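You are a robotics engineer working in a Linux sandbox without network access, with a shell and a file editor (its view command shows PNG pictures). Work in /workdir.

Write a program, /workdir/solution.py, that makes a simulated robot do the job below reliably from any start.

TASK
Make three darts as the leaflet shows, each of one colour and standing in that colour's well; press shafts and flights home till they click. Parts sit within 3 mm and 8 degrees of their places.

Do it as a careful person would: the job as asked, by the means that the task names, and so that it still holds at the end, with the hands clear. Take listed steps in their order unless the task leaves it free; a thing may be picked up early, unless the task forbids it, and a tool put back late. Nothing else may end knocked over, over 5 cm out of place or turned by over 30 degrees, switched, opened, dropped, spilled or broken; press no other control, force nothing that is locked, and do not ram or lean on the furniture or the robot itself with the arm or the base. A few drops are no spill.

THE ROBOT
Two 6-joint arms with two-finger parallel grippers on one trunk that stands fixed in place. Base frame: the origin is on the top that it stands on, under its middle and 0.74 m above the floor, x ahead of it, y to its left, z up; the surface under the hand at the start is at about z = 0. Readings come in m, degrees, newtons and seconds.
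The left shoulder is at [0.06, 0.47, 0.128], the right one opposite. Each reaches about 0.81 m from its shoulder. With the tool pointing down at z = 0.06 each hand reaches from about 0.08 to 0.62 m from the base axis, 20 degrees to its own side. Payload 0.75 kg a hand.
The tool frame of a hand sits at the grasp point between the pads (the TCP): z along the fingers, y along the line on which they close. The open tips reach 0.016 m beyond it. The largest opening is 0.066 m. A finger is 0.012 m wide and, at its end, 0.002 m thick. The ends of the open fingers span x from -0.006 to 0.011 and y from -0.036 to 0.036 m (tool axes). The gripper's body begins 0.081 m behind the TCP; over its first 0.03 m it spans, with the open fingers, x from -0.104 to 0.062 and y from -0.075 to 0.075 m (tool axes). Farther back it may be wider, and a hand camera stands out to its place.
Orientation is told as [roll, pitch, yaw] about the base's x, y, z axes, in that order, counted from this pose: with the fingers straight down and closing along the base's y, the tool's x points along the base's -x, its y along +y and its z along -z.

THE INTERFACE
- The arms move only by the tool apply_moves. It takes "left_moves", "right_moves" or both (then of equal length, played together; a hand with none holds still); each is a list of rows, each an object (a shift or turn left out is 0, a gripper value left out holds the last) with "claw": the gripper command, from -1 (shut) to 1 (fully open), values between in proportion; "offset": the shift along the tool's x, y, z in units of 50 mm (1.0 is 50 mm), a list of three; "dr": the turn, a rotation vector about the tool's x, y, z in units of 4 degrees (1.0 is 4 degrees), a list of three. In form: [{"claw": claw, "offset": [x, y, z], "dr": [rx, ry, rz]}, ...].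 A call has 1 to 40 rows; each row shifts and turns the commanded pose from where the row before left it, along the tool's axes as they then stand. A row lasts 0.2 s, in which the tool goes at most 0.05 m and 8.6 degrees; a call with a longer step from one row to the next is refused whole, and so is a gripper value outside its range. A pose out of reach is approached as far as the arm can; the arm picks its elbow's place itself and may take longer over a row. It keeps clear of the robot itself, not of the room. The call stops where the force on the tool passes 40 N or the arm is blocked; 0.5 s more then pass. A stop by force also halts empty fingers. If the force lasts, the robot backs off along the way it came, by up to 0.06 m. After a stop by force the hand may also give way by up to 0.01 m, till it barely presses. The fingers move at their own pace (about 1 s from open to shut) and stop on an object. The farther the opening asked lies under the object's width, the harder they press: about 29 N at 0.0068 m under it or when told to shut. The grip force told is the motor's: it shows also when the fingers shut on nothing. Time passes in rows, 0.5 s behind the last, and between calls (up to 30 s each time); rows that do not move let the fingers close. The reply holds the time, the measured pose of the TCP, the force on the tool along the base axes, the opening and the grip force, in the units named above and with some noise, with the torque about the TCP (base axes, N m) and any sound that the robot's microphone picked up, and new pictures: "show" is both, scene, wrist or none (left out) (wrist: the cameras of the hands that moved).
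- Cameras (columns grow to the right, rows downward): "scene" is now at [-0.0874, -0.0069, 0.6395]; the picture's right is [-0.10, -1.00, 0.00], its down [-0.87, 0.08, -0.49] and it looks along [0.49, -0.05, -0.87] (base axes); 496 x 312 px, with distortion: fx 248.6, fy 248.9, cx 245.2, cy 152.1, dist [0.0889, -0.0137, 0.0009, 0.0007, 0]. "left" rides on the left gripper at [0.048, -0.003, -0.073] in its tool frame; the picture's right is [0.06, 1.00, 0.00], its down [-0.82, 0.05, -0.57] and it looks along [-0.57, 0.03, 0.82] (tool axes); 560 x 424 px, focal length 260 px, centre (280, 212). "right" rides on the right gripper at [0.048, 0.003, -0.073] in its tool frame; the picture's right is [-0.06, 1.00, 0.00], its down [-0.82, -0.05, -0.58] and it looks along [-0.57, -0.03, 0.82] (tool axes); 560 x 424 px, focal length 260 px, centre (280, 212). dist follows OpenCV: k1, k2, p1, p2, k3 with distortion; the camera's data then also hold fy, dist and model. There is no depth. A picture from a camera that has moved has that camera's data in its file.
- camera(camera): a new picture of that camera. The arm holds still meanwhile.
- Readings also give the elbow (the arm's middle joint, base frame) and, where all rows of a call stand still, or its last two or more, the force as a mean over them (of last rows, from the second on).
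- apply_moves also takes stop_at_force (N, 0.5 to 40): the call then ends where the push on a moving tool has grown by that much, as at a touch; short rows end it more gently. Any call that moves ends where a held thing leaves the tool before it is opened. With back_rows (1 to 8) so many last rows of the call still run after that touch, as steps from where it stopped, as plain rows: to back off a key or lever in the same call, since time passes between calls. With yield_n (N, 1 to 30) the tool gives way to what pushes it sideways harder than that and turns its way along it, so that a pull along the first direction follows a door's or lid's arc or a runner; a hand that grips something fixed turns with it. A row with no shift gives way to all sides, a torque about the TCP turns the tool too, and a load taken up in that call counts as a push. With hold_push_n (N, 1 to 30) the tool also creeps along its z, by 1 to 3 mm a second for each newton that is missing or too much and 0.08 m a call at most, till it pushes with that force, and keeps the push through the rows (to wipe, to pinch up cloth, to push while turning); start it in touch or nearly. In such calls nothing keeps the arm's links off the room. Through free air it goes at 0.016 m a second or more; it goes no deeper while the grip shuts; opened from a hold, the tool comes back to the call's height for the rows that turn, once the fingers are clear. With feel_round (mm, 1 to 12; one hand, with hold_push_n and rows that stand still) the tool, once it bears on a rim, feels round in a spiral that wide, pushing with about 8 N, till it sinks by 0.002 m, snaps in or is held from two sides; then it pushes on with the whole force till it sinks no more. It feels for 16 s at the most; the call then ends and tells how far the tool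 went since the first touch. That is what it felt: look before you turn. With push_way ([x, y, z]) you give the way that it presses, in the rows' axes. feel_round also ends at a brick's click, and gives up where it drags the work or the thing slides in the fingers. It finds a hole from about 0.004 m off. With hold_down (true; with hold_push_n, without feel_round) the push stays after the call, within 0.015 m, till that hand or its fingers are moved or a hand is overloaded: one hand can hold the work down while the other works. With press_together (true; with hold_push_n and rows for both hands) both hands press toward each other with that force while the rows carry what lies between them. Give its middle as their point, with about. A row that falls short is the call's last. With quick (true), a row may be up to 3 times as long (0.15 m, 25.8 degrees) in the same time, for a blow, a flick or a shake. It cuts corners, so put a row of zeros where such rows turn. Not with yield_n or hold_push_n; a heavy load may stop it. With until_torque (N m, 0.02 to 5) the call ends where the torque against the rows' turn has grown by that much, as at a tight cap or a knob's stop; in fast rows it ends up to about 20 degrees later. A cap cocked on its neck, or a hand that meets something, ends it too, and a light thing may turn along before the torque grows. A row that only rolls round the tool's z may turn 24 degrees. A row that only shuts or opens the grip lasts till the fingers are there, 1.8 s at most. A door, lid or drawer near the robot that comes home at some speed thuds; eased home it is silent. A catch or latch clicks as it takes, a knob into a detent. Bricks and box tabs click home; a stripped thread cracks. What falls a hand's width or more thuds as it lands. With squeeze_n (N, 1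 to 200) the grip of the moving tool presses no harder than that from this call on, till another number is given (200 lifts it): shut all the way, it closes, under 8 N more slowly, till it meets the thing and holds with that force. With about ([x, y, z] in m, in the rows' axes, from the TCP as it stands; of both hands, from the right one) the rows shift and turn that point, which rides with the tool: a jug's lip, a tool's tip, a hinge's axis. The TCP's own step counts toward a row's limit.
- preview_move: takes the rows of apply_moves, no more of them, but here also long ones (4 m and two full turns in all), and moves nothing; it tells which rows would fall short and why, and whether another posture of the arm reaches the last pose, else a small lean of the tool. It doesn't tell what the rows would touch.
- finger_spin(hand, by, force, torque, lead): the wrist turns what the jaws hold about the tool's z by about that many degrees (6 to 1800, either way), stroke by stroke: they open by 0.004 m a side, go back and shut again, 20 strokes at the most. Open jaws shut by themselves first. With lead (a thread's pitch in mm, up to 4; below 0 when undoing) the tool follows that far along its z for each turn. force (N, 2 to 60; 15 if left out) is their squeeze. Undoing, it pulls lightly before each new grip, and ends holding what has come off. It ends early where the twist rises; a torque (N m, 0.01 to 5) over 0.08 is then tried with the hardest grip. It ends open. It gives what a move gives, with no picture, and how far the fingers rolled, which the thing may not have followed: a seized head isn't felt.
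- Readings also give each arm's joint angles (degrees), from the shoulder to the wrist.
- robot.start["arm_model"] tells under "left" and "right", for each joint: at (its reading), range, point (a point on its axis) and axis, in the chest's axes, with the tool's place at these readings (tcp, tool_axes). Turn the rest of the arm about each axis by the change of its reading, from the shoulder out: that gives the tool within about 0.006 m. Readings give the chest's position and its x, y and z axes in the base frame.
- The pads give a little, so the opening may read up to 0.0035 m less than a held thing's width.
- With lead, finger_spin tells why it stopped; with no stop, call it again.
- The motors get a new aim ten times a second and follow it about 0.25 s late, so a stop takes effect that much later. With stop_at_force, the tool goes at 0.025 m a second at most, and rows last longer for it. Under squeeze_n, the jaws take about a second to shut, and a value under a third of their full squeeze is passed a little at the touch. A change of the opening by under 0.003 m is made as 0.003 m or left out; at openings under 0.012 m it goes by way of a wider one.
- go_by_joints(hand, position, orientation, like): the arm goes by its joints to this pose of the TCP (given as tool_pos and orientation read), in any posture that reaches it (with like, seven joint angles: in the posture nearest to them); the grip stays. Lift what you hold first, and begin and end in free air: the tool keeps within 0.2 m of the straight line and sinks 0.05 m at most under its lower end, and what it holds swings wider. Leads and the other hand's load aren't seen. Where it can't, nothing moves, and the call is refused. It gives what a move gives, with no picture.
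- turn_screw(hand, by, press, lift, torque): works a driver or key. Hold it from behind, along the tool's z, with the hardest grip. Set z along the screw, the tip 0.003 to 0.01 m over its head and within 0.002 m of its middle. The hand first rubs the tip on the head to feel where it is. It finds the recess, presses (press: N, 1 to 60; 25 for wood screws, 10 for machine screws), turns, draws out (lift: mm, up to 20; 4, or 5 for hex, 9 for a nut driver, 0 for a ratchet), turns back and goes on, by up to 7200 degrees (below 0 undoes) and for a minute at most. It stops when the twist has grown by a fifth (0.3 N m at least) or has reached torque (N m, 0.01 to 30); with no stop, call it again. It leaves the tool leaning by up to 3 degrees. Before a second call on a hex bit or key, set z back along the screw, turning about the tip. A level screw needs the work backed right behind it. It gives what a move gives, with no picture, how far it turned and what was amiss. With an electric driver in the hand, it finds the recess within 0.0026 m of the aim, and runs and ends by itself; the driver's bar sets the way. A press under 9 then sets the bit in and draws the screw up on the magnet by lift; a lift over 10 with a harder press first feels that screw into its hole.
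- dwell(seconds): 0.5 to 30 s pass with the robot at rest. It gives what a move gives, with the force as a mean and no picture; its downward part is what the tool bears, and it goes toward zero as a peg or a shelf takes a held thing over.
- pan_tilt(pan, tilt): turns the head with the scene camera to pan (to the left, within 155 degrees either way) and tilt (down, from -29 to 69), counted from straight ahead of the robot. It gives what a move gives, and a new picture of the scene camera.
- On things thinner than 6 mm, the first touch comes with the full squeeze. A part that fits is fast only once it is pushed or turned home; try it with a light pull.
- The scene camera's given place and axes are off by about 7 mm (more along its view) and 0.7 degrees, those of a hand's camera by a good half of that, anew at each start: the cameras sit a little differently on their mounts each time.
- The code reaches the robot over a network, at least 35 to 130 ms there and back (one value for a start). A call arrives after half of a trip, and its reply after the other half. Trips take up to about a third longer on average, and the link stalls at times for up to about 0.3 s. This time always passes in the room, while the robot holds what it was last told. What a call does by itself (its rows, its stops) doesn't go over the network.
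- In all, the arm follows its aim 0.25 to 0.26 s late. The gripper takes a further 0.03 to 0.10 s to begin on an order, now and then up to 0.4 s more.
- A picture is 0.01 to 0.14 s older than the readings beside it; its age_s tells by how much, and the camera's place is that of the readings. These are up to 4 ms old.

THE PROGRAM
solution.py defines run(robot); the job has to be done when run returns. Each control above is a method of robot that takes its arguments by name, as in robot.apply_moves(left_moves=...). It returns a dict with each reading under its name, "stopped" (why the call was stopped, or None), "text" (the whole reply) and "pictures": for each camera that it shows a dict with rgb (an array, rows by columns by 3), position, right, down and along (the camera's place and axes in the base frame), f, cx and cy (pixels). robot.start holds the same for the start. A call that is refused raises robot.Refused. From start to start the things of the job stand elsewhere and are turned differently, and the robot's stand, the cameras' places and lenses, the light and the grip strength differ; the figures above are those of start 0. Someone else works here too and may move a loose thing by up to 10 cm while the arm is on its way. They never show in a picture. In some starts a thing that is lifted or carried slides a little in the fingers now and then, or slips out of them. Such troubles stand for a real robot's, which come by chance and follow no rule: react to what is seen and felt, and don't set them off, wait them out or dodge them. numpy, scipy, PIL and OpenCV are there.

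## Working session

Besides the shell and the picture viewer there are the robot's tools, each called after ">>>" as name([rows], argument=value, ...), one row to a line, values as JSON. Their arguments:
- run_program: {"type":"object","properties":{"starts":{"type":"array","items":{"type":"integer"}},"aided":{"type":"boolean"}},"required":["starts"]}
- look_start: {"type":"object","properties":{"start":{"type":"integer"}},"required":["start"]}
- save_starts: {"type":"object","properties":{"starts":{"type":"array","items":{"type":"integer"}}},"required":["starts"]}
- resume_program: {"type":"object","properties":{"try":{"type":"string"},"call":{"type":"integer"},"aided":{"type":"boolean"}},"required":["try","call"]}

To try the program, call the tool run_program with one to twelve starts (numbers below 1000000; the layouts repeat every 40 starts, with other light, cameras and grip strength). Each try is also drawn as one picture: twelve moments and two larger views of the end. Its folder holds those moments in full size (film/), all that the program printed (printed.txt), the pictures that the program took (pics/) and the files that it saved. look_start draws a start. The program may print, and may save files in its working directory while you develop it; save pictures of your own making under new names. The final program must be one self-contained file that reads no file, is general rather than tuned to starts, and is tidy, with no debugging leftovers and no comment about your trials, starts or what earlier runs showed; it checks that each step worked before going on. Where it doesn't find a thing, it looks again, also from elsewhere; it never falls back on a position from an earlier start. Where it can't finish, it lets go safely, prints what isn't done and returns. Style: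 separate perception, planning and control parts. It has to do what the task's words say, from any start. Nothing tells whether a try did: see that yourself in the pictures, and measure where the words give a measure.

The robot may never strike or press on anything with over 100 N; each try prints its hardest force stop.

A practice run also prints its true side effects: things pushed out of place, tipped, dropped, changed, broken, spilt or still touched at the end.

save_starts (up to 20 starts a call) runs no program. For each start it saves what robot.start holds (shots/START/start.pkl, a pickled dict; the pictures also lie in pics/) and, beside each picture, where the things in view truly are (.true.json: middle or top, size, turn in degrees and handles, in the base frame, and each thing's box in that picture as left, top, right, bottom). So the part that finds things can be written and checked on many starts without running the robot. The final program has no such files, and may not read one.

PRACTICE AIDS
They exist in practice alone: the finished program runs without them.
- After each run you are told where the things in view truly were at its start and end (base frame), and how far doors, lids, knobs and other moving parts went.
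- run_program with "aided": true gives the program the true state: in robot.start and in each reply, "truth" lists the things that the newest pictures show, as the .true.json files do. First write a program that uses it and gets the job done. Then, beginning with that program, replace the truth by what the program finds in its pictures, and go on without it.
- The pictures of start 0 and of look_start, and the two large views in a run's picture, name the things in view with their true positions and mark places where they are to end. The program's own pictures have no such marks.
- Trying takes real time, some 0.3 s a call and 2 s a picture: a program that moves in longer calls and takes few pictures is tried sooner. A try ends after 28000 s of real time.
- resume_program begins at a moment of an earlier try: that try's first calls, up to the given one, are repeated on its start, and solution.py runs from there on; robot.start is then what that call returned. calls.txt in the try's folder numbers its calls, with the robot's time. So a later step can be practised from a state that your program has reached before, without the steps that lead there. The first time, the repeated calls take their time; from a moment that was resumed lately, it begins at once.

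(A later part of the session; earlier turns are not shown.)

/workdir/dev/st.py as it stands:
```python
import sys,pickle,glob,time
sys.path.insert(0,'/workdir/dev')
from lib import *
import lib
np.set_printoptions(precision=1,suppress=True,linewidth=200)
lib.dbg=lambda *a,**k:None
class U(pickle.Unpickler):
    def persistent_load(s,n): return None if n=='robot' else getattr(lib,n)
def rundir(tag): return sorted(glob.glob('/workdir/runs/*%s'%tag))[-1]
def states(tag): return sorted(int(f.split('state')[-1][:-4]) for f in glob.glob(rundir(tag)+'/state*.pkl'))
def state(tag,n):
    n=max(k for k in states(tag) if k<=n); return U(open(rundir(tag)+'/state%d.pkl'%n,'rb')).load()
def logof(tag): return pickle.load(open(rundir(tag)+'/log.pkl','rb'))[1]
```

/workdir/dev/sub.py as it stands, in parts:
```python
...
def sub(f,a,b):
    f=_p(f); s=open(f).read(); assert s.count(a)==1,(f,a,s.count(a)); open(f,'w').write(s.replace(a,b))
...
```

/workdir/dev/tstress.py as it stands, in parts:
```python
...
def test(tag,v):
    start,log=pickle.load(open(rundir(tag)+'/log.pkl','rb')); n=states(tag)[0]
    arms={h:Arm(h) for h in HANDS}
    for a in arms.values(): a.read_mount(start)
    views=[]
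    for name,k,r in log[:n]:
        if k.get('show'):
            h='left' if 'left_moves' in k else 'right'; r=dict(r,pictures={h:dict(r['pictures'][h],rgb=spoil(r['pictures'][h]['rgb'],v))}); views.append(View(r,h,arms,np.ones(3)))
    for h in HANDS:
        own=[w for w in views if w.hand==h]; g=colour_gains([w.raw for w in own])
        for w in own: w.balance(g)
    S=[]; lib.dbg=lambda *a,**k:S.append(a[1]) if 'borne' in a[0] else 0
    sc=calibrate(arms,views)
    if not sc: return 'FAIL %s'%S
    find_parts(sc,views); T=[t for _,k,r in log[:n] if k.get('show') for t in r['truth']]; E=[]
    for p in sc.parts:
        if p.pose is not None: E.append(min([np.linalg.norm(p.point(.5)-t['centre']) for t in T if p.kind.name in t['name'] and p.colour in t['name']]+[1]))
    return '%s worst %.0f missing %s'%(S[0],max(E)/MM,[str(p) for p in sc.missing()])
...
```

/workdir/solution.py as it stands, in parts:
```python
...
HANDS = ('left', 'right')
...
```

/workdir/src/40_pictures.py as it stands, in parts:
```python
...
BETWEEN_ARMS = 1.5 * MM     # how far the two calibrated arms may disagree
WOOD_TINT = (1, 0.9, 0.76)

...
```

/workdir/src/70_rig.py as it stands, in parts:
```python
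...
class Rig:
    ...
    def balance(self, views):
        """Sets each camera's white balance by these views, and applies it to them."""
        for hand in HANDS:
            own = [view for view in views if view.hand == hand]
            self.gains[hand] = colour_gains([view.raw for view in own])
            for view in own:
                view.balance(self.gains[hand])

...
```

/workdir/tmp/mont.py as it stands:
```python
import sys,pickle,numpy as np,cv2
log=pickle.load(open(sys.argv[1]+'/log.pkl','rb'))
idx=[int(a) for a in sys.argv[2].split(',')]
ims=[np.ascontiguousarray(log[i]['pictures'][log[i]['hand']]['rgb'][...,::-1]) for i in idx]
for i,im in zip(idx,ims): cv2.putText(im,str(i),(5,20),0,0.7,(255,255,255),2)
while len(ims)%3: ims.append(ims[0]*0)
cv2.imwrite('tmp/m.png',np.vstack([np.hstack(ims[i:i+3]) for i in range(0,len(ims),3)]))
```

```bash
cd /workdir; sed -i 's/^WOOD_TINT = (1, 0.9, 0.76)/WOOD_TINT = (1, 0.88, 0.76)/' src/40_pictures.py; dev/build.sh; cd dev; (timeout 560 ./py tstress.py 058_start2080 058_start1037 -- g=1 g=1.1 g=1.2 g=1.35 > ../tmp/s1.txt 2>&1 &) ; timeout 560 ./py tstress.py 058_start2082 058_start2009 -- g=1 b=1.2 b=1.8 g=1.25 ; sleep 20; cat ../tmp/s1.txt
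```

```text
058_start2082 g=1 [0.57, 0.93, 0.89] worst 7 missing []
058_start2082 b=1.2 [0.46, 0.89, 0.89] worst 8 missing []
058_start2082 b=1.8 [0.4, 0.87, 0.87] worst 7 missing ['brass collar']
058_start2082 g=1.25 [0.55, 0.94, 0.9] worst 8 missing []
058_start2009 g=1 [0.7, 0.96, 0.97] worst 6 missing []
058_start2009 b=1.2 [0.6, 0.96, 0.96] worst 6 missing []
058_start2009 b=1.8 [0.49, 0.95, 0.94] worst 6 missing []
058_start2009 g=1.25 [0.7, 0.96, 0.96] worst 6 missing []
058_start2080 g=1 [0.64, 0.93, 0.88] worst 8 missing []
058_start2080 g=1.1 [0.63, 0.92, 0.88] worst 8 missing []
058_start2080 g=1.2 [0.52, 0.92, 0.8] worst 7 missing ['brass collar']
058_start2080 g=1.35 FAIL [[0.39, 0.83, 0.53]]
058_start1037 g=1 [0.7, 0.92, 0.91] worst 5 missing []
058_start1037 g=1.1 [0.7, 0.91, 0.91] worst 5 missing []
058_start1037 g=1.2 [0.69, 0.91, 0.91] worst 5 missing []
058_start1037 g=1.35 [0.66, 0.9, 0.8] worst 5 missing []
```

```bash
cd /workdir; ls runs/*/log.pkl | sed 's/runs\///; s/\/log.pkl//' | tr '\n' ' '; cd dev; A=$(ls ../runs/*/log.pkl | sed 's/..\/runs\///; s/\/log.pkl//' | grep -E "^0(4[0-9]|5)" | tail -36); A1=$(echo "$A" | head -18); A2=$(echo "$A" | tail -18); (timeout 560 ./py tstress.py $A1 -- g=1 > ../tmp/s1.txt 2>&1 &) ; timeout 560 ./py tstress.py $A2 -- g=1; sleep 10; cat ../tmp/s1.txt
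```

```text
031_start10 031_start13 031_start3 031_start9 037_start34 037_start44 037_start46 037_start68 038_start121 038_start122 038_start123 038_start124 038_start125 038_start126 038_start127 038_start128 038_start129 038_start130 039_start131 039_start132 039_start133 039_start134 039_start135 039_start136 040_start132 040_start133 040_start134 040_start137 040_start138 040_start139 041_start160 041_start171 041_start172 041_start173 041_start174 041_start175 041_start176 041_start177 041_start178 041_start179 041_start180 041_start212 042_start171 042_start241 042_start242 042_start243 042_start244 042_start245 042_start246 042_start247 044_start171 045_start260 045_start261 045_start262 045_start263 045_start264 045_start265 047_start1021 047_start1023 048_start1021 048_start1023 048_start272 048_start273 048_start274 048_start275 048_start276 048_start277 048_start278 048_start279 058_start1037 058_start2009 058_start2013 058_start2028 058_start2045 058_start2062 058_start2080 058_start2082 058_start2123 048_start1023 g=1 [0.69, 0.96, 0.93] worst 9 missing []
048_start272 g=1 [0.67, 0.95, 0.95] worst 4 missing []
048_start273 g=1 [0.71, 0.95, 0.95] worst 8 missing []
048_start274 g=1 [0.66, 0.95, 0.93] worst 5 missing []
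048_start275 g=1 [0.65, 0.95, 0.88] worst 11 missing []
048_start276 g=1 [0.71, 0.94, 0.89] worst 7 missing []
048_start277 g=1 [0.72, 0.91, 0.93] worst 5 missing []
048_start278 g=1 [0.66, 0.95, 0.95] worst 9 missing []
048_start279 g=1 [0.67, 0.95, 0.92] worst 5 missing []
058_start1037 g=1 [0.7, 0.92, 0.91] worst 5 missing []
058_start2009 g=1 [0.7, 0.96, 0.97] worst 6 missing []
058_start2013 g=1 [0.68, 0.95, 0.92] worst 8 missing []
058_start2028 g=1 [0.66, 0.95, 0.93] worst 7 missing []
058_start2045 g=1 [0.65, 0.96, 0.93] worst 4 missing []
058_start2062 g=1 [0.7, 0.96, 0.97] worst 5 missing []
058_start2080 g=1 [0.64, 0.93, 0.88] worst 8 missing []
058_start2082 g=1 [0.57, 0.93, 0.89] worst 7 missing []
058_start2123 g=1 [0.71, 0.94, 0.95] worst 4 missing []
042_start171 g=1 [0.71, 0.95, 0.86] worst 7 missing []
042_start241 g=1 [0.7, 0.96, 0.86] worst 6 missing []
042_start242 g=1 [0.65, 0.97, 0.9] worst 7 missing []
042_start243 g=1 [0.71, 0.94, 0.95] worst 4 missing []
042_start244 g=1 [0.71, 0.96, 0.96] worst 6 missing []
042_start245 g=1 [0.68, 0.97, 0.94] worst 4 missing []
042_start246 g=1 [0.68, 0.97, 0.93] worst 6 missing []
042_start247 g=1 [0.67, 0.96, 0.95] worst 4 missing []
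Traceback (most recent call last):
  File "/workdir/dev/tstress.py", line 30, in <module>
    for v in sys.argv[i+1:]: print(tag,v,test(tag,eval('dict(%s)'%v)),flush=True)
                                         ~~~~^^^^^^^^^^^^^^^^^^^^^^^^
  File "/workdir/dev/tstress.py", line 19, in test
    own=[w for w in views if w.hand==h]; g=colour_gains([w.raw for w in own])
                                           ~~~~~~~~~~~~^^^^^^^^^^^^^^^^^^^^^^
  File "/workdir/dev/lib.py", line 545, in colour_gains
    pixels = np.array(images)[:, ::3, ::3].reshape(-1, 3).astype(np.float32)
             ~~~~~~~~~~~~~~~~^^^^^^^^^^^^^
IndexError: too many indices for array: array is 1-dimensional, but 3 were indexed
```

```bash
cd /workdir; cat > tmp/e.py <<'E'
from sub import *
f='src/70_rig.py'
sub(f,"""        for hand in HANDS:
            own = [view for view in views if view.hand == hand]
""","""        for hand in {view.hand for view in views}:
            own = [view for view in views if view.hand == hand]
""")
E
PYTHONPATH=dev dev/py tmp/e.py; dev/build.sh; cd dev;  (timeout 560 ./py tstress.py 045_start26{0,1,2,3,4,5} 041_start17{2,3,4,5,6,7,8,9} -- g=1 > ../tmp/s1.txt 2>&1 &) ; timeout 560 ./py tstress.py 038_start12{1,2,3,4,5,6,7,8,9} 039_start13{1,2,3,4,5,6} -- g=1; sleep 5; cat ../tmp/s1.txt; cd ..; dev/py dev/final.py; cp solution.py tmp/final_v14.py; cp -r src tmp/src_v14
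```

```text
038_start121 g=1 [0.67, 0.97, 0.85] worst 6 missing []
038_start122 g=1 [0.72, 0.96, 0.91] worst 8 missing []
038_start123 g=1 [0.66, 0.95, 0.95] worst 4 missing []
038_start124 g=1 [0.69, 0.96, 0.96] worst 6 missing []
038_start125 g=1 [0.69, 0.96, 0.94] worst 4 missing []
038_start126 g=1 [0.69, 0.96, 0.93] worst 6 missing []
038_start127 g=1 [0.65, 0.95, 0.94] worst 4 missing []
038_start128 g=1 [0.72, 0.94, 0.91] worst 5 missing []
038_start129 g=1 [0.74, 0.96, 0.95] worst 7 missing []
039_start131 g=1 [0.7, 0.95, 0.87] worst 6 missing []
039_start132 g=1 [0.67, 0.96, 0.96] worst 9 missing []
039_start133 g=1 [0.68, 0.94, 0.91] worst 8 missing []
039_start134 g=1 [0.65, 0.94, 0.92] worst 7 missing []
039_start135 g=1 [0.65, 0.92, 0.97] worst 9 missing []
039_start136 g=1 [0.7, 0.94, 0.96] worst 7 missing []
045_start260 g=1 [0.67, 0.95, 0.89] worst 9 missing []
045_start261 g=1 [0.73, 0.93, 0.91] worst 5 missing []
045_start262 g=1 [0.66, 0.97, 0.96] worst 6 missing []
045_start263 g=1 [0.65, 0.97, 0.92] worst 9 missing []
045_start264 g=1 [0.63, 0.94, 0.92] worst 14 missing []
045_start265 g=1 [0.69, 0.96, 0.95] worst 10 missing []
041_start172 g=1 [0.67, 0.97, 0.95] worst 9 missing []
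041_start173 g=1 [0.71, 0.95, 0.92] worst 8 missing []
041_start174 g=1 [0.66, 0.94, 0.91] worst 7 missing []
041_start175 g=1 [0.7, 0.92, 0.96] worst 9 missing []
041_start176 g=1 [0.68, 0.92, 0.94] worst 7 missing []
041_start177 g=1 [0.7, 0.95, 0.95] worst 5 missing []
041_start178 g=1 [0.69, 0.95, 0.94] worst 7 missing []
041_start179 g=1 [0.65, 0.96, 0.95] worst 6 missing []
undefined set()
2795 lines
```

>>> run_program(starts=[1044,1045,1046,1047,1048,1049,1050,1051,1052,1053,1054,1055])

```text
start 1044: the program ran to its end; ended at 787 s after 522 calls; force stops 0; side effects: none; picture: runs/059_start1044/film.png
truly, at the start (base frame, m): dart stand middle [0.242, -0.041, 0.016], turned -82.0 degrees; red dart nose middle [0.387, -0.001, 0.014], turned -37.0 degrees; brass collar middle [0.448, -0.287, 0.015], turned 147.0 degrees; blue dart nose middle [0.34, 0.162, 0.023], turned -103.0 degrees; brass collar middle [0.219, -0.275, 0.015], turned -104.0 degrees; green dart nose middle [0.363, 0.253, 0.023], turned 134.0 degrees; brass collar middle [0.366, -0.169, 0.006], turned 61.0 degrees; red dart shaft middle [0.391, 0.151, 0.071], turned -91.0 degrees; red dart flight middle [0.285, -0.384, 0.023], turned 159.0 degrees; blue dart shaft middle [0.393, 0.281, 0.071], turned -91.0 degrees; blue dart flight middle [0.363, -0.069, 0.014], turned -39.0 degrees; green dart shaft middle [0.392, 0.216, 0.071], turned -91.0 degrees; green dart flight middle [0.225, -0.383, 0.023], turned -57.0 degrees; shaft board middle [0.332, 0.217, 0.017], turned -91.0 degrees; flight board middle [0.322, -0.314, 0.011], turned -91.0 degrees; dart leaflet middle [0.573, -0.054, 0.133], turned -91.0 degrees
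truly, at the end (base frame, m): dart stand middle [0.241, -0.041, 0.016], turned -82.0 degrees; red dart nose middle [0.231, 0.034, 0.036], turned -38.0 degrees; brass collar middle [0.253, -0.115, 0.056], turned -154.0 degrees; blue dart nose middle [0.242, -0.041, 0.036], turned 109.0 degrees; brass collar middle [0.23, 0.033, 0.056], turned -132.0 degrees; green dart nose middle [0.253, -0.115, 0.036], turned 44.0 degrees; brass collar middle [0.242, -0.041, 0.056], turned 99.0 degrees; red dart shaft middle [0.231, 0.034, 0.096], turned -29.0 degrees; red dart flight middle [0.232, 0.038, 0.166], turned 166.0 degrees; blue dart shaft middle [0.242, -0.041, 0.096], turned 137.0 degrees; blue dart flight middle [0.239, -0.038, 0.166], turned -137.0 degrees; green dart shaft middle [0.253, -0.115, 0.096], turned -28.0 degrees; green dart flight middle [0.257, -0.114, 0.166], turned 105.0 degrees; flight board middle [0.322, -0.314, 0.011], turned -91.0 degrees; shaft board middle [0.331, 0.218, 0.017], turned -91.0 degrees; dart leaflet middle [0.573, -0.054, 0.133], turned -91.0 degrees
Setback with the blue dart: the blue flight is not where it was.
All three darts are made.

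start 1045: the program ran to its end; ended at 817 s after 528 calls; force stops 0; side effects: none; picture: runs/059_start1045/film.png
truly, at the start (base frame, m): dart stand middle [0.259, -0.019, 0.016], turned -88.0 degrees; red dart nose middle [0.174, -0.065, 0.014], turned 16.0 degrees; brass collar middle [0.419, -0.123, 0.006], turned 111.0 degrees; blue dart nose middle [0.425, 0.373, 0.014], turned 82.0 degrees; brass collar middle [0.362, -0.041, 0.006], turned 112.0 degrees; green dart nose middle [0.332, 0.185, 0.023], turned -70.0 degrees; brass collar middle [0.314, -0.495, 0.006], turned 81.0 degrees; red dart shaft middle [0.38, 0.173, 0.071], turned -90.0 degrees; red dart flight middle [0.336, -0.121, 0.014], turned 80.0 degrees; blue dart shaft middle [0.38, 0.303, 0.071], turned -90.0 degrees; blue dart flight middle [0.422, -0.233, 0.023], turned 96.0 degrees; green dart shaft middle [0.38, 0.238, 0.071], turned -90.0 degrees; green dart flight middle [0.183, -0.372, 0.023], turned -102.0 degrees; flight board middle [0.32, -0.293, 0.011], turned -90.0 degrees; shaft board middle [0.32, 0.238, 0.017], turned -90.0 degrees; dart leaflet middle [0.566, -0.028, 0.133], turned -90.0 degrees
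truly, at the end (base frame, m): dart stand middle [0.259, -0.019, 0.016], turned -88.0 degrees; red dart nose middle [0.257, 0.057, 0.036], turned -105.0 degrees; brass collar middle [0.257, 0.057, 0.056], turned 21.0 degrees; blue dart nose middle [0.259, -0.019, 0.036], turned 171.0 degrees; brass collar middle [0.261, -0.093, 0.056], turned 129.0 degrees; green dart nose middle [0.261, -0.093, 0.036], turned 125.0 degrees; brass collar middle [0.259, -0.019, 0.056], turned -92.0 degrees; red dart shaft middle [0.257, 0.057, 0.096], turned -135.0 degrees; red dart flight middle [0.259, 0.061, 0.166], turned 148.0 degrees; blue dart shaft middle [0.259, -0.019, 0.096], turned -76.0 degrees; blue dart flight middle [0.255, -0.017, 0.166], turned -114.0 degrees; green dart shaft middle [0.261, -0.093, 0.096], turned -150.0 degrees; green dart flight middle [0.259, -0.089, 0.166], turned -151.0 degrees; flight board middle [0.32, -0.293, 0.011], turned -90.0 degrees; shaft board middle [0.32, 0.238, 0.017], turned -90.0 degrees; dart leaflet middle [0.566, -0.028, 0.133], turned -90.0 degrees
All three darts are made.

start 1046: the program ran to its end; ended at 908 s after 609 calls; force stops 0; side effects: none; picture: runs/059_start1046/film.png
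truly, at the start (base frame, m): dart stand middle [0.295, -0.025, 0.016], turned -80.0 degrees; red dart nose middle [0.297, 0.393, 0.014], turned -163.0 degrees; brass collar middle [0.404, -0.17, 0.006], turned 142.0 degrees; blue dart nose middle [0.478, 0.212, 0.009], turned 87.0 degrees; brass collar middle [0.348, -0.46, 0.006], turned -112.0 degrees; green dart nose middle [0.408, 0.004, 0.014], turned 74.0 degrees; brass collar middle [0.186, -0.429, 0.007], turned -179.0 degrees; red dart shaft middle [0.36, 0.167, 0.071], turned -89.0 degrees; red dart flight middle [0.195, -0.359, 0.023], turned -73.0 degrees; blue dart shaft middle [0.358, 0.297, 0.071], turned -89.0 degrees; blue dart flight middle [0.428, -0.295, 0.023], turned 93.0 degrees; green dart shaft middle [0.359, 0.232, 0.071], turned -89.0 degrees; green dart flight middle [0.402, -0.088, 0.014], turned 152.0 degrees; shaft board middle [0.299, 0.231, 0.017], turned -89.0 degrees; flight board middle [0.307, -0.3, 0.011], turned -89.0 degrees; dart leaflet middle [0.549, -0.031, 0.133], turned -89.0 degrees
truly, at the end (base frame, m): dart stand middle [0.295, -0.025, 0.016], turned -80.0 degrees; red dart nose middle [0.282, 0.049, 0.036], turned -73.0 degrees; brass collar middle [0.295, -0.024, 0.056], turned 168.0 degrees; blue dart nose middle [0.295, -0.024, 0.036], turned -1.0 degrees; brass collar middle [0.309, -0.098, 0.056], turned -53.0 degrees; green dart nose middle [0.308, -0.098, 0.036], turned 29.0 degrees; brass collar middle [0.282, 0.049, 0.056], turned -108.0 degrees; red dart shaft middle [0.282, 0.049, 0.096], turned 134.0 degrees; red dart flight middle [0.279, 0.052, 0.166], turned -137.0 degrees; blue dart shaft middle [0.295, -0.024, 0.096], turned 115.0 degrees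; blue dart flight middle [0.299, -0.026, 0.166], turned 68.0 degrees; green dart shaft middle [0.308, -0.098, 0.096], turned -2.0 degrees; green dart flight middle [0.312, -0.1, 0.166], turned 61.0 degrees; flight board middle [0.307, -0.3, 0.011], turned -89.0 degrees; shaft board middle [0.299, 0.231, 0.017], turned -89.0 degrees; dart leaflet middle [0.549, -0.031, 0.133], turned -89.0 degrees
Setback with the red dart: a move was stopped: stopped in row 15 (right hand): the held thing left the tool; the commanded pose is now the measured one.
The brass collar has slipped out of the fingers.
Setback with the red dart: the red flight is not where it was.
All three darts are made.

start 1047: the program ran to its end; ended at 724 s after 495 calls; force stops 0; side effects: none; picture: runs/059_start1047/film.png
truly, at the start (base frame, m): dart stand middle [0.299, -0.002, 0.016], turned -82.0 degrees; red dart nose middle [0.212, 0.289, 0.023], turned 94.0 degrees; brass collar middle [0.412, 0.097, 0.006], turned -40.0 degrees; blue dart nose middle [0.384, 0.361, 0.023], turned 157.0 degrees; brass collar middle [0.215, -0.189, 0.015], turned -10.0 degrees; green dart nose middle [0.199, 0.013, 0.014], turned 62.0 degrees; red dart shaft middle [0.379, 0.194, 0.071], turned -91.0 degrees; red dart flight middle [0.207, -0.278, 0.023], turned -29.0 degrees; blue dart shaft middle [0.381, 0.324, 0.071], turned -91.0 degrees; blue dart flight middle [0.419, -0.145, 0.014], turned 46.0 degrees; green dart shaft middle [0.38, 0.259, 0.071], turned -91.0 degrees; green dart flight middle [0.353, -0.325, 0.023], turned -76.0 degrees; flight board middle [0.312, -0.271, 0.011], turned -91.0 degrees; shaft board middle [0.32, 0.26, 0.017], turned -91.0 degrees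; dart leaflet middle [0.562, -0.009, 0.133], turned -91.0 degrees
truly, at the end (base frame, m): dart stand middle [0.299, -0.002, 0.016], turned -82.0 degrees; brass collar middle [0.3, -0.002, 0.056], turned -115.0 degrees; blue dart nose middle [0.299, -0.002, 0.036], turned 158.0 degrees; brass collar middle [0.309, -0.078, 0.056], turned -10.0 degrees; green dart nose middle [0.309, -0.077, 0.036], turned 64.0 degrees; red dart shaft middle [0.289, 0.072, 0.096], turned -26.0 degrees; red dart flight middle [0.287, 0.076, 0.166], turned -149.0 degrees; blue dart shaft middle [0.299, -0.002, 0.096], turned -164.0 degrees; blue dart flight middle [0.304, -0.002, 0.166], turned 92.0 degrees; green dart shaft middle [0.309, -0.077, 0.096], turned -13.0 degrees; green dart flight middle [0.312, -0.074, 0.166], turned 142.0 degrees; shaft board middle [0.319, 0.261, 0.017], turned -91.0 degrees; flight board middle [0.312, -0.271, 0.011], turned -91.0 degrees; dart leaflet middle [0.562, -0.009, 0.133], turned -91.0 degrees
All three darts are made.

start 1048: the program ran to its end; ended at 787 s after 521 calls; force stops 0; side effects: none; picture: runs/059_start1048/film.png
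truly, at the start (base frame, m): dart stand middle [0.27, -0.028, 0.016], turned -90.0 degrees; red dart nose middle [0.181, -0.011, 0.014], turned -103.0 degrees; brass collar middle [0.344, -0.122, 0.006], turned 119.0 degrees; blue dart nose middle [0.219, 0.335, 0.023], turned 32.0 degrees; brass collar middle [0.439, -0.093, 0.006], turned 166.0 degrees; green dart nose middle [0.426, 0.205, 0.023], turned -1.0 degrees; brass collar middle [0.294, -0.486, 0.006], turned -96.0 degrees; red dart shaft middle [0.38, 0.173, 0.071], turned -90.0 degrees; red dart flight middle [0.156, -0.219, 0.014], turned 50.0 degrees; blue dart shaft middle [0.38, 0.303, 0.071], turned -90.0 degrees; blue dart flight middle [0.358, -0.053, 0.014], turned 88.0 degrees; green dart shaft middle [0.38, 0.238, 0.071], turned -90.0 degrees; green dart flight middle [0.345, -0.195, 0.023], turned 139.0 degrees; shaft board middle [0.32, 0.238, 0.017], turned -90.0 degrees; dart leaflet middle [0.566, -0.028, 0.133], turned -90.0 degrees; flight board middle [0.32, -0.293, 0.011], turned -90.0 degrees
truly, at the end (base frame, m): dart stand middle [0.27, -0.028, 0.016], turned -90.0 degrees; red dart nose middle [0.27, 0.048, 0.036], turned -98.0 degrees; brass collar middle [0.271, -0.103, 0.056], turned 120.0 degrees; blue dart nose middle [0.27, -0.028, 0.036], turned -57.0 degrees; brass collar middle [0.27, 0.047, 0.056], turned -169.0 degrees; green dart nose middle [0.271, -0.103, 0.036], turned 101.0 degrees; brass collar middle [0.269, -0.028, 0.056], turned -83.0 degrees; red dart shaft middle [0.27, 0.048, 0.096], turned -15.0 degrees; red dart flight middle [0.272, 0.051, 0.166], turned 150.0 degrees; blue dart shaft middle [0.27, -0.028, 0.096], turned -15.0 degrees; blue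 dart flight middle [0.274, -0.027, 0.166], turned 101.0 degrees; green dart shaft middle [0.271, -0.103, 0.096], turned 136.0 degrees; green dart flight middle [0.271, -0.098, 0.166], turned 177.0 degrees; flight board middle [0.32, -0.293, 0.011], turned -90.0 degrees; shaft board middle [0.319, 0.239, 0.017], turned -90.0 degrees; dart leaflet middle [0.566, -0.028, 0.133], turned -90.0 degrees
Setback with the red dart: the brass collar is not where it was.
All three darts are made.

start 1049: the program ran to its end; ended at 717 s after 496 calls; force stops 0; side effects: none; picture: runs/059_start1049/film.png
truly, at the start (base frame, m): dart stand middle [0.275, -0.041, 0.016], turned -89.0 degrees; red dart nose middle [0.386, -0.017, 0.014], turned -137.0 degrees; brass collar middle [0.347, -0.482, 0.006], turned 123.0 degrees; blue dart nose middle [0.257, 0.382, 0.014], turned 119.0 degrees; brass collar middle [0.487, -0.271, 0.007], turned 100.0 degrees; green dart nose middle [0.164, -0.025, 0.014], turned 80.0 degrees; brass collar middle [0.341, -0.217, 0.015], turned 101.0 degrees; red dart shaft middle [0.38, 0.173, 0.071], turned -90.0 degrees; red dart flight middle [0.312, -0.26, 0.023], turned -104.0 degrees; blue dart shaft middle [0.38, 0.303, 0.071], turned -90.0 degrees; blue dart flight middle [0.395, -0.076, 0.014], turned 119.0 degrees; green dart shaft middle [0.38, 0.238, 0.071], turned -90.0 degrees; green dart flight middle [0.284, -0.426, 0.007], turned -56.0 degrees; shaft board middle [0.32, 0.238, 0.017], turned -90.0 degrees; flight board middle [0.32, -0.293, 0.011], turned -90.0 degrees; dart leaflet middle [0.566, -0.028, 0.133], turned -90.0 degrees
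truly, at the end (base frame, m): dart stand middle [0.275, -0.041, 0.016], turned -89.0 degrees; red dart nose middle [0.274, 0.034, 0.036], turned -139.0 degrees; brass collar middle [0.275, -0.041, 0.056], turned 138.0 degrees; blue dart nose middle [0.275, -0.041, 0.036], turned 119.0 degrees; green dart nose middle [0.276, -0.116, 0.036], turned 79.0 degrees; brass collar middle [0.276, -0.116, 0.056], turned 117.0 degrees; red dart shaft middle [0.274, 0.034, 0.096], turned -153.0 degrees; red dart flight middle [0.276, 0.038, 0.166], turned 145.0 degrees; blue dart shaft middle [0.275, -0.041, 0.096], turned -166.0 degrees; blue dart flight middle [0.276, -0.037, 0.166], turned 164.0 degrees; green dart shaft middle [0.276, -0.116, 0.096], turned 118.0 degrees; green dart flight middle [0.28, -0.113, 0.166], turned 119.0 degrees; flight board middle [0.32, -0.293, 0.011], turned -90.0 degrees; shaft board middle [0.319, 0.239, 0.017], turned -90.0 degrees; dart leaflet middle [0.566, -0.028, 0.133], turned -90.0 degrees
All three darts are made.

start 1050: the program ran to its end; ended at 1443 s after 1003 calls; force stops 0; side effects: none; picture: runs/059_start1050/film.png
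truly, at the start (base frame, m): dart stand middle [0.28, -0.041, 0.016], turned -88.0 degrees; red dart nose middle [0.448, 0.319, 0.023], turned 153.0 degrees; brass collar middle [0.42, -0.494, 0.006], turned -126.0 degrees; blue dart nose middle [0.201, -0.063, 0.014], turned 55.0 degrees; brass collar middle [0.459, -0.431, 0.006], turned -69.0 degrees; green dart nose middle [0.335, 0.377, 0.014], turned 179.0 degrees; brass collar middle [0.388, -0.449, 0.006], turned 163.0 degrees; red dart shaft middle [0.38, 0.173, 0.071], turned -90.0 degrees; red dart flight middle [0.372, -0.14, 0.014], turned 147.0 degrees; blue dart shaft middle [0.38, 0.303, 0.071], turned -90.0 degrees; blue dart flight middle [0.194, -0.295, 0.023], turned -29.0 degrees; green dart shaft middle [0.38, 0.238, 0.071], turned -90.0 degrees; green dart flight middle [0.211, -0.386, 0.023], turned -149.0 degrees; dart leaflet middle [0.566, -0.028, 0.133], turned -90.0 degrees; shaft board middle [0.32, 0.238, 0.017], turned -90.0 degrees; flight board middle [0.32, -0.293, 0.011], turned -90.0 degrees
truly, at the end (base frame, m): dart stand middle [0.28, -0.041, 0.016], turned -88.0 degrees; red dart nose middle [0.278, 0.034, 0.036], turned 140.0 degrees; brass collar middle [0.28, -0.041, 0.056], turned 162.0 degrees; blue dart nose middle [0.28, -0.041, 0.036], turned 54.0 degrees; brass collar middle [0.282, -0.116, 0.056], turned -14.0 degrees; green dart nose middle [0.282, -0.116, 0.036], turned -137.0 degrees; red dart shaft middle [0.278, 0.034, 0.096], turned -58.0 degrees; red dart flight middle [0.277, 0.039, 0.166], turned -164.0 degrees; blue dart shaft middle [0.28, -0.041, 0.096], turned -75.0 degrees; blue dart flight middle [0.277, -0.038, 0.166], turned -134.0 degrees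; green dart shaft middle [0.282, -0.116, 0.096], turned 75.0 degrees; green dart flight middle [0.286, -0.114, 0.166], turned 125.0 degrees; flight board middle [0.32, -0.293, 0.011], turned -90.0 degrees; shaft board middle [0.319, 0.238, 0.017], turned -90.0 degrees; dart leaflet middle [0.566, -0.028, 0.133], turned -90.0 degrees
Setback with the green dart: the green nose is not seen where it should be.
Setback with the green dart: the green nose is not seen where it should be.
Setback with the green dart: no hand can take the green shaft to its place.
Setback with the green dart: no hand can take the green shaft to its place.
Setback with the green dart: no hand can take the green shaft to its place.
Setback with the green dart: no hand can take the green shaft to its place.
Setback with the red dart: the red flight is not where it was.
Setback with the red dart: the red flight is not where it was.
All three darts are made.

start 1051: the program ran to its end; ended at 783 s after 517 calls; force stops 0; side effects: none; picture: runs/059_start1051/film.png
truly, at the start (base frame, m): dart stand middle [0.253, -0.026, 0.016], turned -95.0 degrees; red dart nose middle [0.398, 0.051, 0.014], turned 85.0 degrees; brass collar middle [0.187, -0.194, 0.015], turned 132.0 degrees; blue dart nose middle [0.296, 0.113, 0.009], turned -178.0 degrees; brass collar middle [0.437, -0.359, 0.015], turned 103.0 degrees; green dart nose middle [0.194, 0.214, 0.023], turned 79.0 degrees; brass collar middle [0.297, -0.388, 0.015], turned -129.0 degrees; red dart shaft middle [0.38, 0.182, 0.071], turned -89.0 degrees; red dart flight middle [0.472, -0.313, 0.023], turned -79.0 degrees; blue dart shaft middle [0.377, 0.312, 0.071], turned -89.0 degrees; blue dart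 flight middle [0.159, -0.115, 0.014], turned 15.0 degrees; green dart shaft middle [0.379, 0.247, 0.071], turned -89.0 degrees; green dart flight middle [0.179, -0.38, 0.011], turned -169.0 degrees; dart leaflet middle [0.571, -0.015, 0.133], turned -89.0 degrees; shaft board middle [0.318, 0.246, 0.017], turned -89.0 degrees; flight board middle [0.331, -0.285, 0.011], turned -89.0 degrees
truly, at the end (base frame, m): dart stand middle [0.253, -0.026, 0.016], turned -95.0 degrees; red dart nose middle [0.261, 0.049, 0.036], turned 85.0 degrees; brass collar middle [0.26, 0.049, 0.056], turned 43.0 degrees; blue dart nose middle [0.253, -0.026, 0.036], turned 145.0 degrees; brass collar middle [0.246, -0.101, 0.056], turned 164.0 degrees; green dart nose middle [0.246, -0.101, 0.036], turned -105.0 degrees; brass collar middle [0.253, -0.026, 0.056], turned 91.0 degrees; red dart shaft middle [0.261, 0.049, 0.096], turned 166.0 degrees; red dart flight middle [0.263, 0.053, 0.166], turned 146.0 degrees; blue dart shaft middle [0.253, -0.026, 0.096], turned 152.0 degrees; blue dart flight middle [0.254, -0.021, 0.166], turned 177.0 degrees; green dart shaft middle [0.246, -0.101, 0.096], turned 120.0 degrees; green dart flight middle [0.244, -0.097, 0.166], turned -149.0 degrees; flight board middle [0.331, -0.285, 0.011], turned -89.0 degrees; shaft board middle [0.318, 0.246, 0.017], turned -89.0 degrees; dart leaflet middle [0.571, -0.015, 0.133], turned -89.0 degrees
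Setback with the blue dart: the blue nose is not where it was.
All three darts are made.

start 1052: the program ran to its end; ended at 777 s after 514 calls; force stops 0; side effects: none; picture: runs/059_start1052/film.png
truly, at the start (base frame, m): dart stand middle [0.265, -0.019, 0.016], turned -91.0 degrees; red dart nose middle [0.329, 0.44, 0.014], turned -145.0 degrees; brass collar middle [0.316, -0.485, 0.006], turned -63.0 degrees; blue dart nose middle [0.489, 0.31, 0.009], turned -76.0 degrees; brass collar middle [0.358, 0.026, 0.006], turned 115.0 degrees; green dart nose middle [0.35, -0.018, 0.014], turned -31.0 degrees; brass collar middle [0.128, -0.269, 0.006], turned 36.0 degrees; red dart shaft middle [0.38, 0.173, 0.071], turned -90.0 degrees; red dart flight middle [0.244, -0.291, 0.023], turned 49.0 degrees; blue dart shaft middle [0.38, 0.303, 0.071], turned -90.0 degrees; blue dart flight middle [0.363, -0.327, 0.023], turned 14.0 degrees; green dart shaft middle [0.38, 0.238, 0.071], turned -90.0 degrees; green dart flight middle [0.197, -0.43, 0.014], turned -96.0 degrees; shaft board middle [0.32, 0.238, 0.017], turned -90.0 degrees; flight board middle [0.32, -0.293, 0.011], turned -90.0 degrees; dart leaflet middle [0.566, -0.028, 0.133], turned -90.0 degrees
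truly, at the end (base frame, m): dart stand middle [0.265, -0.019, 0.016], turned -91.0 degrees; red dart nose middle [0.267, 0.056, 0.036], turned -145.0 degrees; brass collar middle [0.266, -0.019, 0.056], turned -126.0 degrees; blue dart nose middle [0.266, -0.019, 0.036], turned 28.0 degrees; brass collar middle [0.264, -0.094, 0.056], turned 146.0 degrees; green dart nose middle [0.264, -0.094, 0.036], turned -32.0 degrees; brass collar middle [0.267, 0.056, 0.056], turned -84.0 degrees; red dart shaft middle [0.267, 0.056, 0.096], turned -60.0 degrees; red dart flight middle [0.269, 0.06, 0.166], turned 151.0 degrees; blue dart shaft middle [0.266, -0.019, 0.096], turned 135.0 degrees; blue dart flight middle [0.268, -0.015, 0.166], turned 144.0 degrees; green dart shaft middle [0.264, -0.094, 0.096], turned -119.0 degrees; green dart flight middle [0.268, -0.091, 0.166], turned 130.0 degrees; flight board middle [0.32, -0.293, 0.011], turned -90.0 degrees; shaft board middle [0.32, 0.238, 0.017], turned -90.0 degrees; dart leaflet middle [0.566, -0.028, 0.133], turned -90.0 degrees
All three darts are made.

start 1053: the program ran to its end; ended at 758 s after 486 calls; force stops 0; side effects: none; picture: runs/059_start1053/film.png
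truly, at the start (base frame, m): dart stand middle [0.273, -0.019, 0.016], turned -88.0 degrees; red dart nose middle [0.4, 0.134, 0.023], turned 15.0 degrees; brass collar middle [0.365, -0.507, 0.006], turned -14.0 degrees; blue dart nose middle [0.366, 0.338, 0.023], turned -161.0 degrees; brass collar middle [0.201, -0.251, 0.015], turned -142.0 degrees; green dart nose middle [0.384, 0.017, 0.014], turned 139.0 degrees; brass collar middle [0.193, -0.308, 0.015], turned -152.0 degrees; red dart shaft middle [0.392, 0.169, 0.071], turned -91.0 degrees; red dart flight middle [0.413, -0.118, 0.014], turned 35.0 degrees; blue dart shaft middle [0.394, 0.299, 0.071], turned -91.0 degrees; blue dart flight middle [0.421, -0.197, 0.023], turned 65.0 degrees; green dart shaft middle [0.393, 0.234, 0.071], turned -91.0 degrees; green dart flight middle [0.383, -0.4, 0.023], turned 133.0 degrees; shaft board middle [0.333, 0.235, 0.017], turned -91.0 degrees; flight board middle [0.325, -0.296, 0.011], turned -91.0 degrees; dart leaflet middle [0.575, -0.035, 0.133], turned -91.0 degrees
truly, at the end (base frame, m): dart stand middle [0.273, -0.019, 0.016], turned -88.0 degrees; red dart nose middle [0.271, 0.056, 0.036], turned 98.0 degrees; brass collar middle [0.276, -0.094, 0.056], turned 75.0 degrees; blue dart nose middle [0.273, -0.019, 0.036], turned -161.0 degrees; brass collar middle [0.273, -0.018, 0.056], turned 158.0 degrees; green dart nose middle [0.277, -0.094, 0.036], turned 140.0 degrees; brass collar middle [0.27, 0.056, 0.056], turned 25.0 degrees; red dart shaft middle [0.271, 0.056, 0.096], turned -175.0 degrees; red dart flight middle [0.273, 0.06, 0.166], turned 150.0 degrees; blue dart shaft middle [0.273, -0.019, 0.096], turned -31.0 degrees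; blue dart flight middle [0.277, -0.018, 0.166], turned 102.0 degrees; green dart shaft middle [0.277, -0.094, 0.096], turned -34.0 degrees; green dart flight middle [0.28, -0.09, 0.166], turned 139.0 degrees; flight board middle [0.325, -0.296, 0.011], turned -91.0 degrees; shaft board middle [0.332, 0.236, 0.017], turned -91.0 degrees; dart leaflet middle [0.575, -0.035, 0.133], turned -91.0 degrees
Setback with the blue dart: the blue flight is not where it was.
All three darts are made.

start 1054: the program ran to its end; ended at 752 s after 504 calls; force stops 0; side effects: none; picture: runs/059_start1054/film.png
truly, at the start (base frame, m): dart stand middle [0.295, -0.028, 0.016], turned -109.0 degrees; red dart nose middle [0.17, -0.055, 0.014], turned 52.0 degrees; brass collar middle [0.232, -0.176, 0.007], turned -180.0 degrees; blue dart nose middle [0.367, 0.264, 0.023], turned 104.0 degrees; brass collar middle [0.208, -0.37, 0.015], turned -10.0 degrees; green dart nose middle [0.212, 0.226, 0.023], turned -120.0 degrees; red dart shaft middle [0.395, 0.17, 0.071], turned -89.0 degrees; red dart flight middle [0.329, -0.336, 0.023], turned 119.0 degrees; blue dart shaft middle [0.394, 0.3, 0.071], turned -89.0 degrees; blue dart flight middle [0.246, -0.426, 0.014], turned 143.0 degrees; green dart shaft middle [0.395, 0.235, 0.071], turned -89.0 degrees; green dart flight middle [0.357, -0.202, 0.023], turned 51.0 degrees; shaft board middle [0.335, 0.234, 0.017], turned -90.0 degrees; flight board middle [0.34, -0.297, 0.011], turned -89.0 degrees; dart leaflet middle [0.584, -0.029, 0.133], turned -89.0 degrees
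truly, at the end (base frame, m): dart stand middle [0.295, -0.028, 0.016], turned -109.0 degrees; red dart nose middle [0.32, 0.043, 0.036], turned -68.0 degrees; brass collar middle [0.32, 0.043, 0.056], turned -168.0 degrees; blue dart nose middle [0.295, -0.028, 0.036], turned 15.0 degrees; brass collar middle [0.295, -0.028, 0.056], turned 92.0 degrees; green dart nose middle [0.271, -0.099, 0.036], turned -58.0 degrees; brass collar middle [0.272, -0.099, 0.056], turned -83.0 degrees; red dart shaft middle [0.32, 0.043, 0.096], turned -135.0 degrees; red dart flight middle [0.324, 0.045, 0.166], turned 119.0 degrees; blue dart shaft middle [0.295, -0.028, 0.096], turned -44.0 degrees; blue dart flight middle [0.295, -0.024, 0.166], turned -176.0 degrees; green dart shaft middle [0.271, -0.099, 0.096], turned -151.0 degrees; green dart flight middle [0.273, -0.095, 0.166], turned 164.0 degrees; flight board middle [0.34, -0.297, 0.011], turned -89.0 degrees; shaft board middle [0.334, 0.235, 0.017], turned -89.0 degrees; dart leaflet middle [0.584, -0.029, 0.133], turned -89.0 degrees
All three darts are made.

start 1055: the program ran to its end; ended at 819 s after 554 calls; force stops 0; side effects: none; picture: runs/059_start1055/film.png
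truly, at the start (base frame, m): dart stand middle [0.25, -0.024, 0.016], turned -83.0 degrees; red dart nose middle [0.208, 0.122, 0.023], turned 105.0 degrees; brass collar middle [0.39, -0.138, 0.006], turned -71.0 degrees; blue dart nose middle [0.182, 0.285, 0.023], turned 90.0 degrees; brass collar middle [0.392, -0.328, 0.015], turned 9.0 degrees; green dart nose middle [0.127, 0.047, 0.014], turned 36.0 degrees; brass collar middle [0.131, -0.102, 0.006], turned -51.0 degrees; red dart shaft middle [0.368, 0.161, 0.071], turned -91.0 degrees; red dart flight middle [0.216, -0.427, 0.007], turned 69.0 degrees; blue dart shaft middle [0.37, 0.291, 0.071], turned -91.0 degrees; blue dart flight middle [0.359, -0.071, 0.014], turned -32.0 degrees; green dart shaft middle [0.369, 0.226, 0.071], turned -91.0 degrees; green dart flight middle [0.142, -0.276, 0.014], turned -2.0 degrees; shaft board middle [0.309, 0.227, 0.017], turned -91.0 degrees; dart leaflet middle [0.551, -0.042, 0.133], turned -91.0 degrees; flight board middle [0.301, -0.304, 0.011], turned -91.0 degrees
truly, at the end (base frame, m): dart stand middle [0.25, -0.024, 0.016], turned -83.0 degrees; red dart nose middle [0.241, 0.05, 0.036], turned 106.0 degrees; brass collar middle [0.251, -0.025, 0.056], turned -9.0 degrees; blue dart nose middle [0.251, -0.025, 0.036], turned -139.0 degrees; brass collar middle [0.259, -0.099, 0.056], turned 64.0 degrees; green dart nose middle [0.26, -0.099, 0.036], turned 126.0 degrees; brass collar middle [0.241, 0.049, 0.056], turned -107.0 degrees; red dart shaft middle [0.241, 0.05, 0.096], turned 166.0 degrees; red dart flight middle [0.237, 0.052, 0.166], turned -121.0 degrees; blue dart shaft middle [0.251, -0.025, 0.096], turned -14.0 degrees; blue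 dart flight middle [0.25, -0.02, 0.166], turned -177.0 degrees; green dart shaft middle [0.26, -0.099, 0.096], turned -30.0 degrees; green dart flight middle [0.255, -0.097, 0.166], turned -113.0 degrees; flight board middle [0.301, -0.304, 0.011], turned -91.0 degrees; shaft board middle [0.308, 0.228, 0.017], turned -91.0 degrees; dart leaflet middle [0.551, -0.042, 0.133], turned -91.0 degrees
All three darts are made.
```

```bash
cd /workdir; cat dev/last.py; dev/py dev/last.py 059_start1047 059_start1049 059_start1050; ls runs/059_start1050; ls runs/059_start1050/pics | wc -l; cat dev/mont.py
```

```text
# last.py tags : the last two pictures that the program took in each run
import sys,glob,cv2,numpy as np
T=[]
for tag in sys.argv[1:]:
    fs=sorted(glob.glob('/workdir/runs/*%s/pics/*.png'%tag),key=lambda f:int(f.split('/')[-1].split('_')[0]))
    fs=[f for f in fs if 'scene' not in f][-2:]
    for f in fs:
        im=cv2.resize(cv2.imread(f),(448,339),interpolation=cv2.INTER_AREA); cv2.putText(im,tag[-4:],(4,18),0,0.6,(0,255,255),2); T.append(im)
T+=[T[0]*0]*(-len(T)%4)
cv2.imwrite('/workdir/tmp/a.png',np.vstack([np.hstack(T[i:i+4]) for i in range(0,len(T),4)]))
calls.txt
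film
film.png
pics
printed.txt
solution.py
518
# mont.py run cols names... : those pictures of a run -> tmp/a.png
import sys,glob,cv2,numpy as np
d=sorted(glob.glob('/workdir/runs/*%s'%sys.argv[1]))[-1]; cols=int(sys.argv[2]); T=[]
for n in sys.argv[3:]:
    im=cv2.imread(d+'/pics/%s.png'%n); im=cv2.resize(im,(560,424)); cv2.putText(im,n,(4,18),0,0.6,(0,255,255),2); T.append(im)
T+=[T[0]*0]*(-len(T)%cols)
cv2.imwrite('/workdir/tmp/a.png',np.vstack([np.hstack(T[i:i+cols]) for i in range(0,len(T),cols)]))
```

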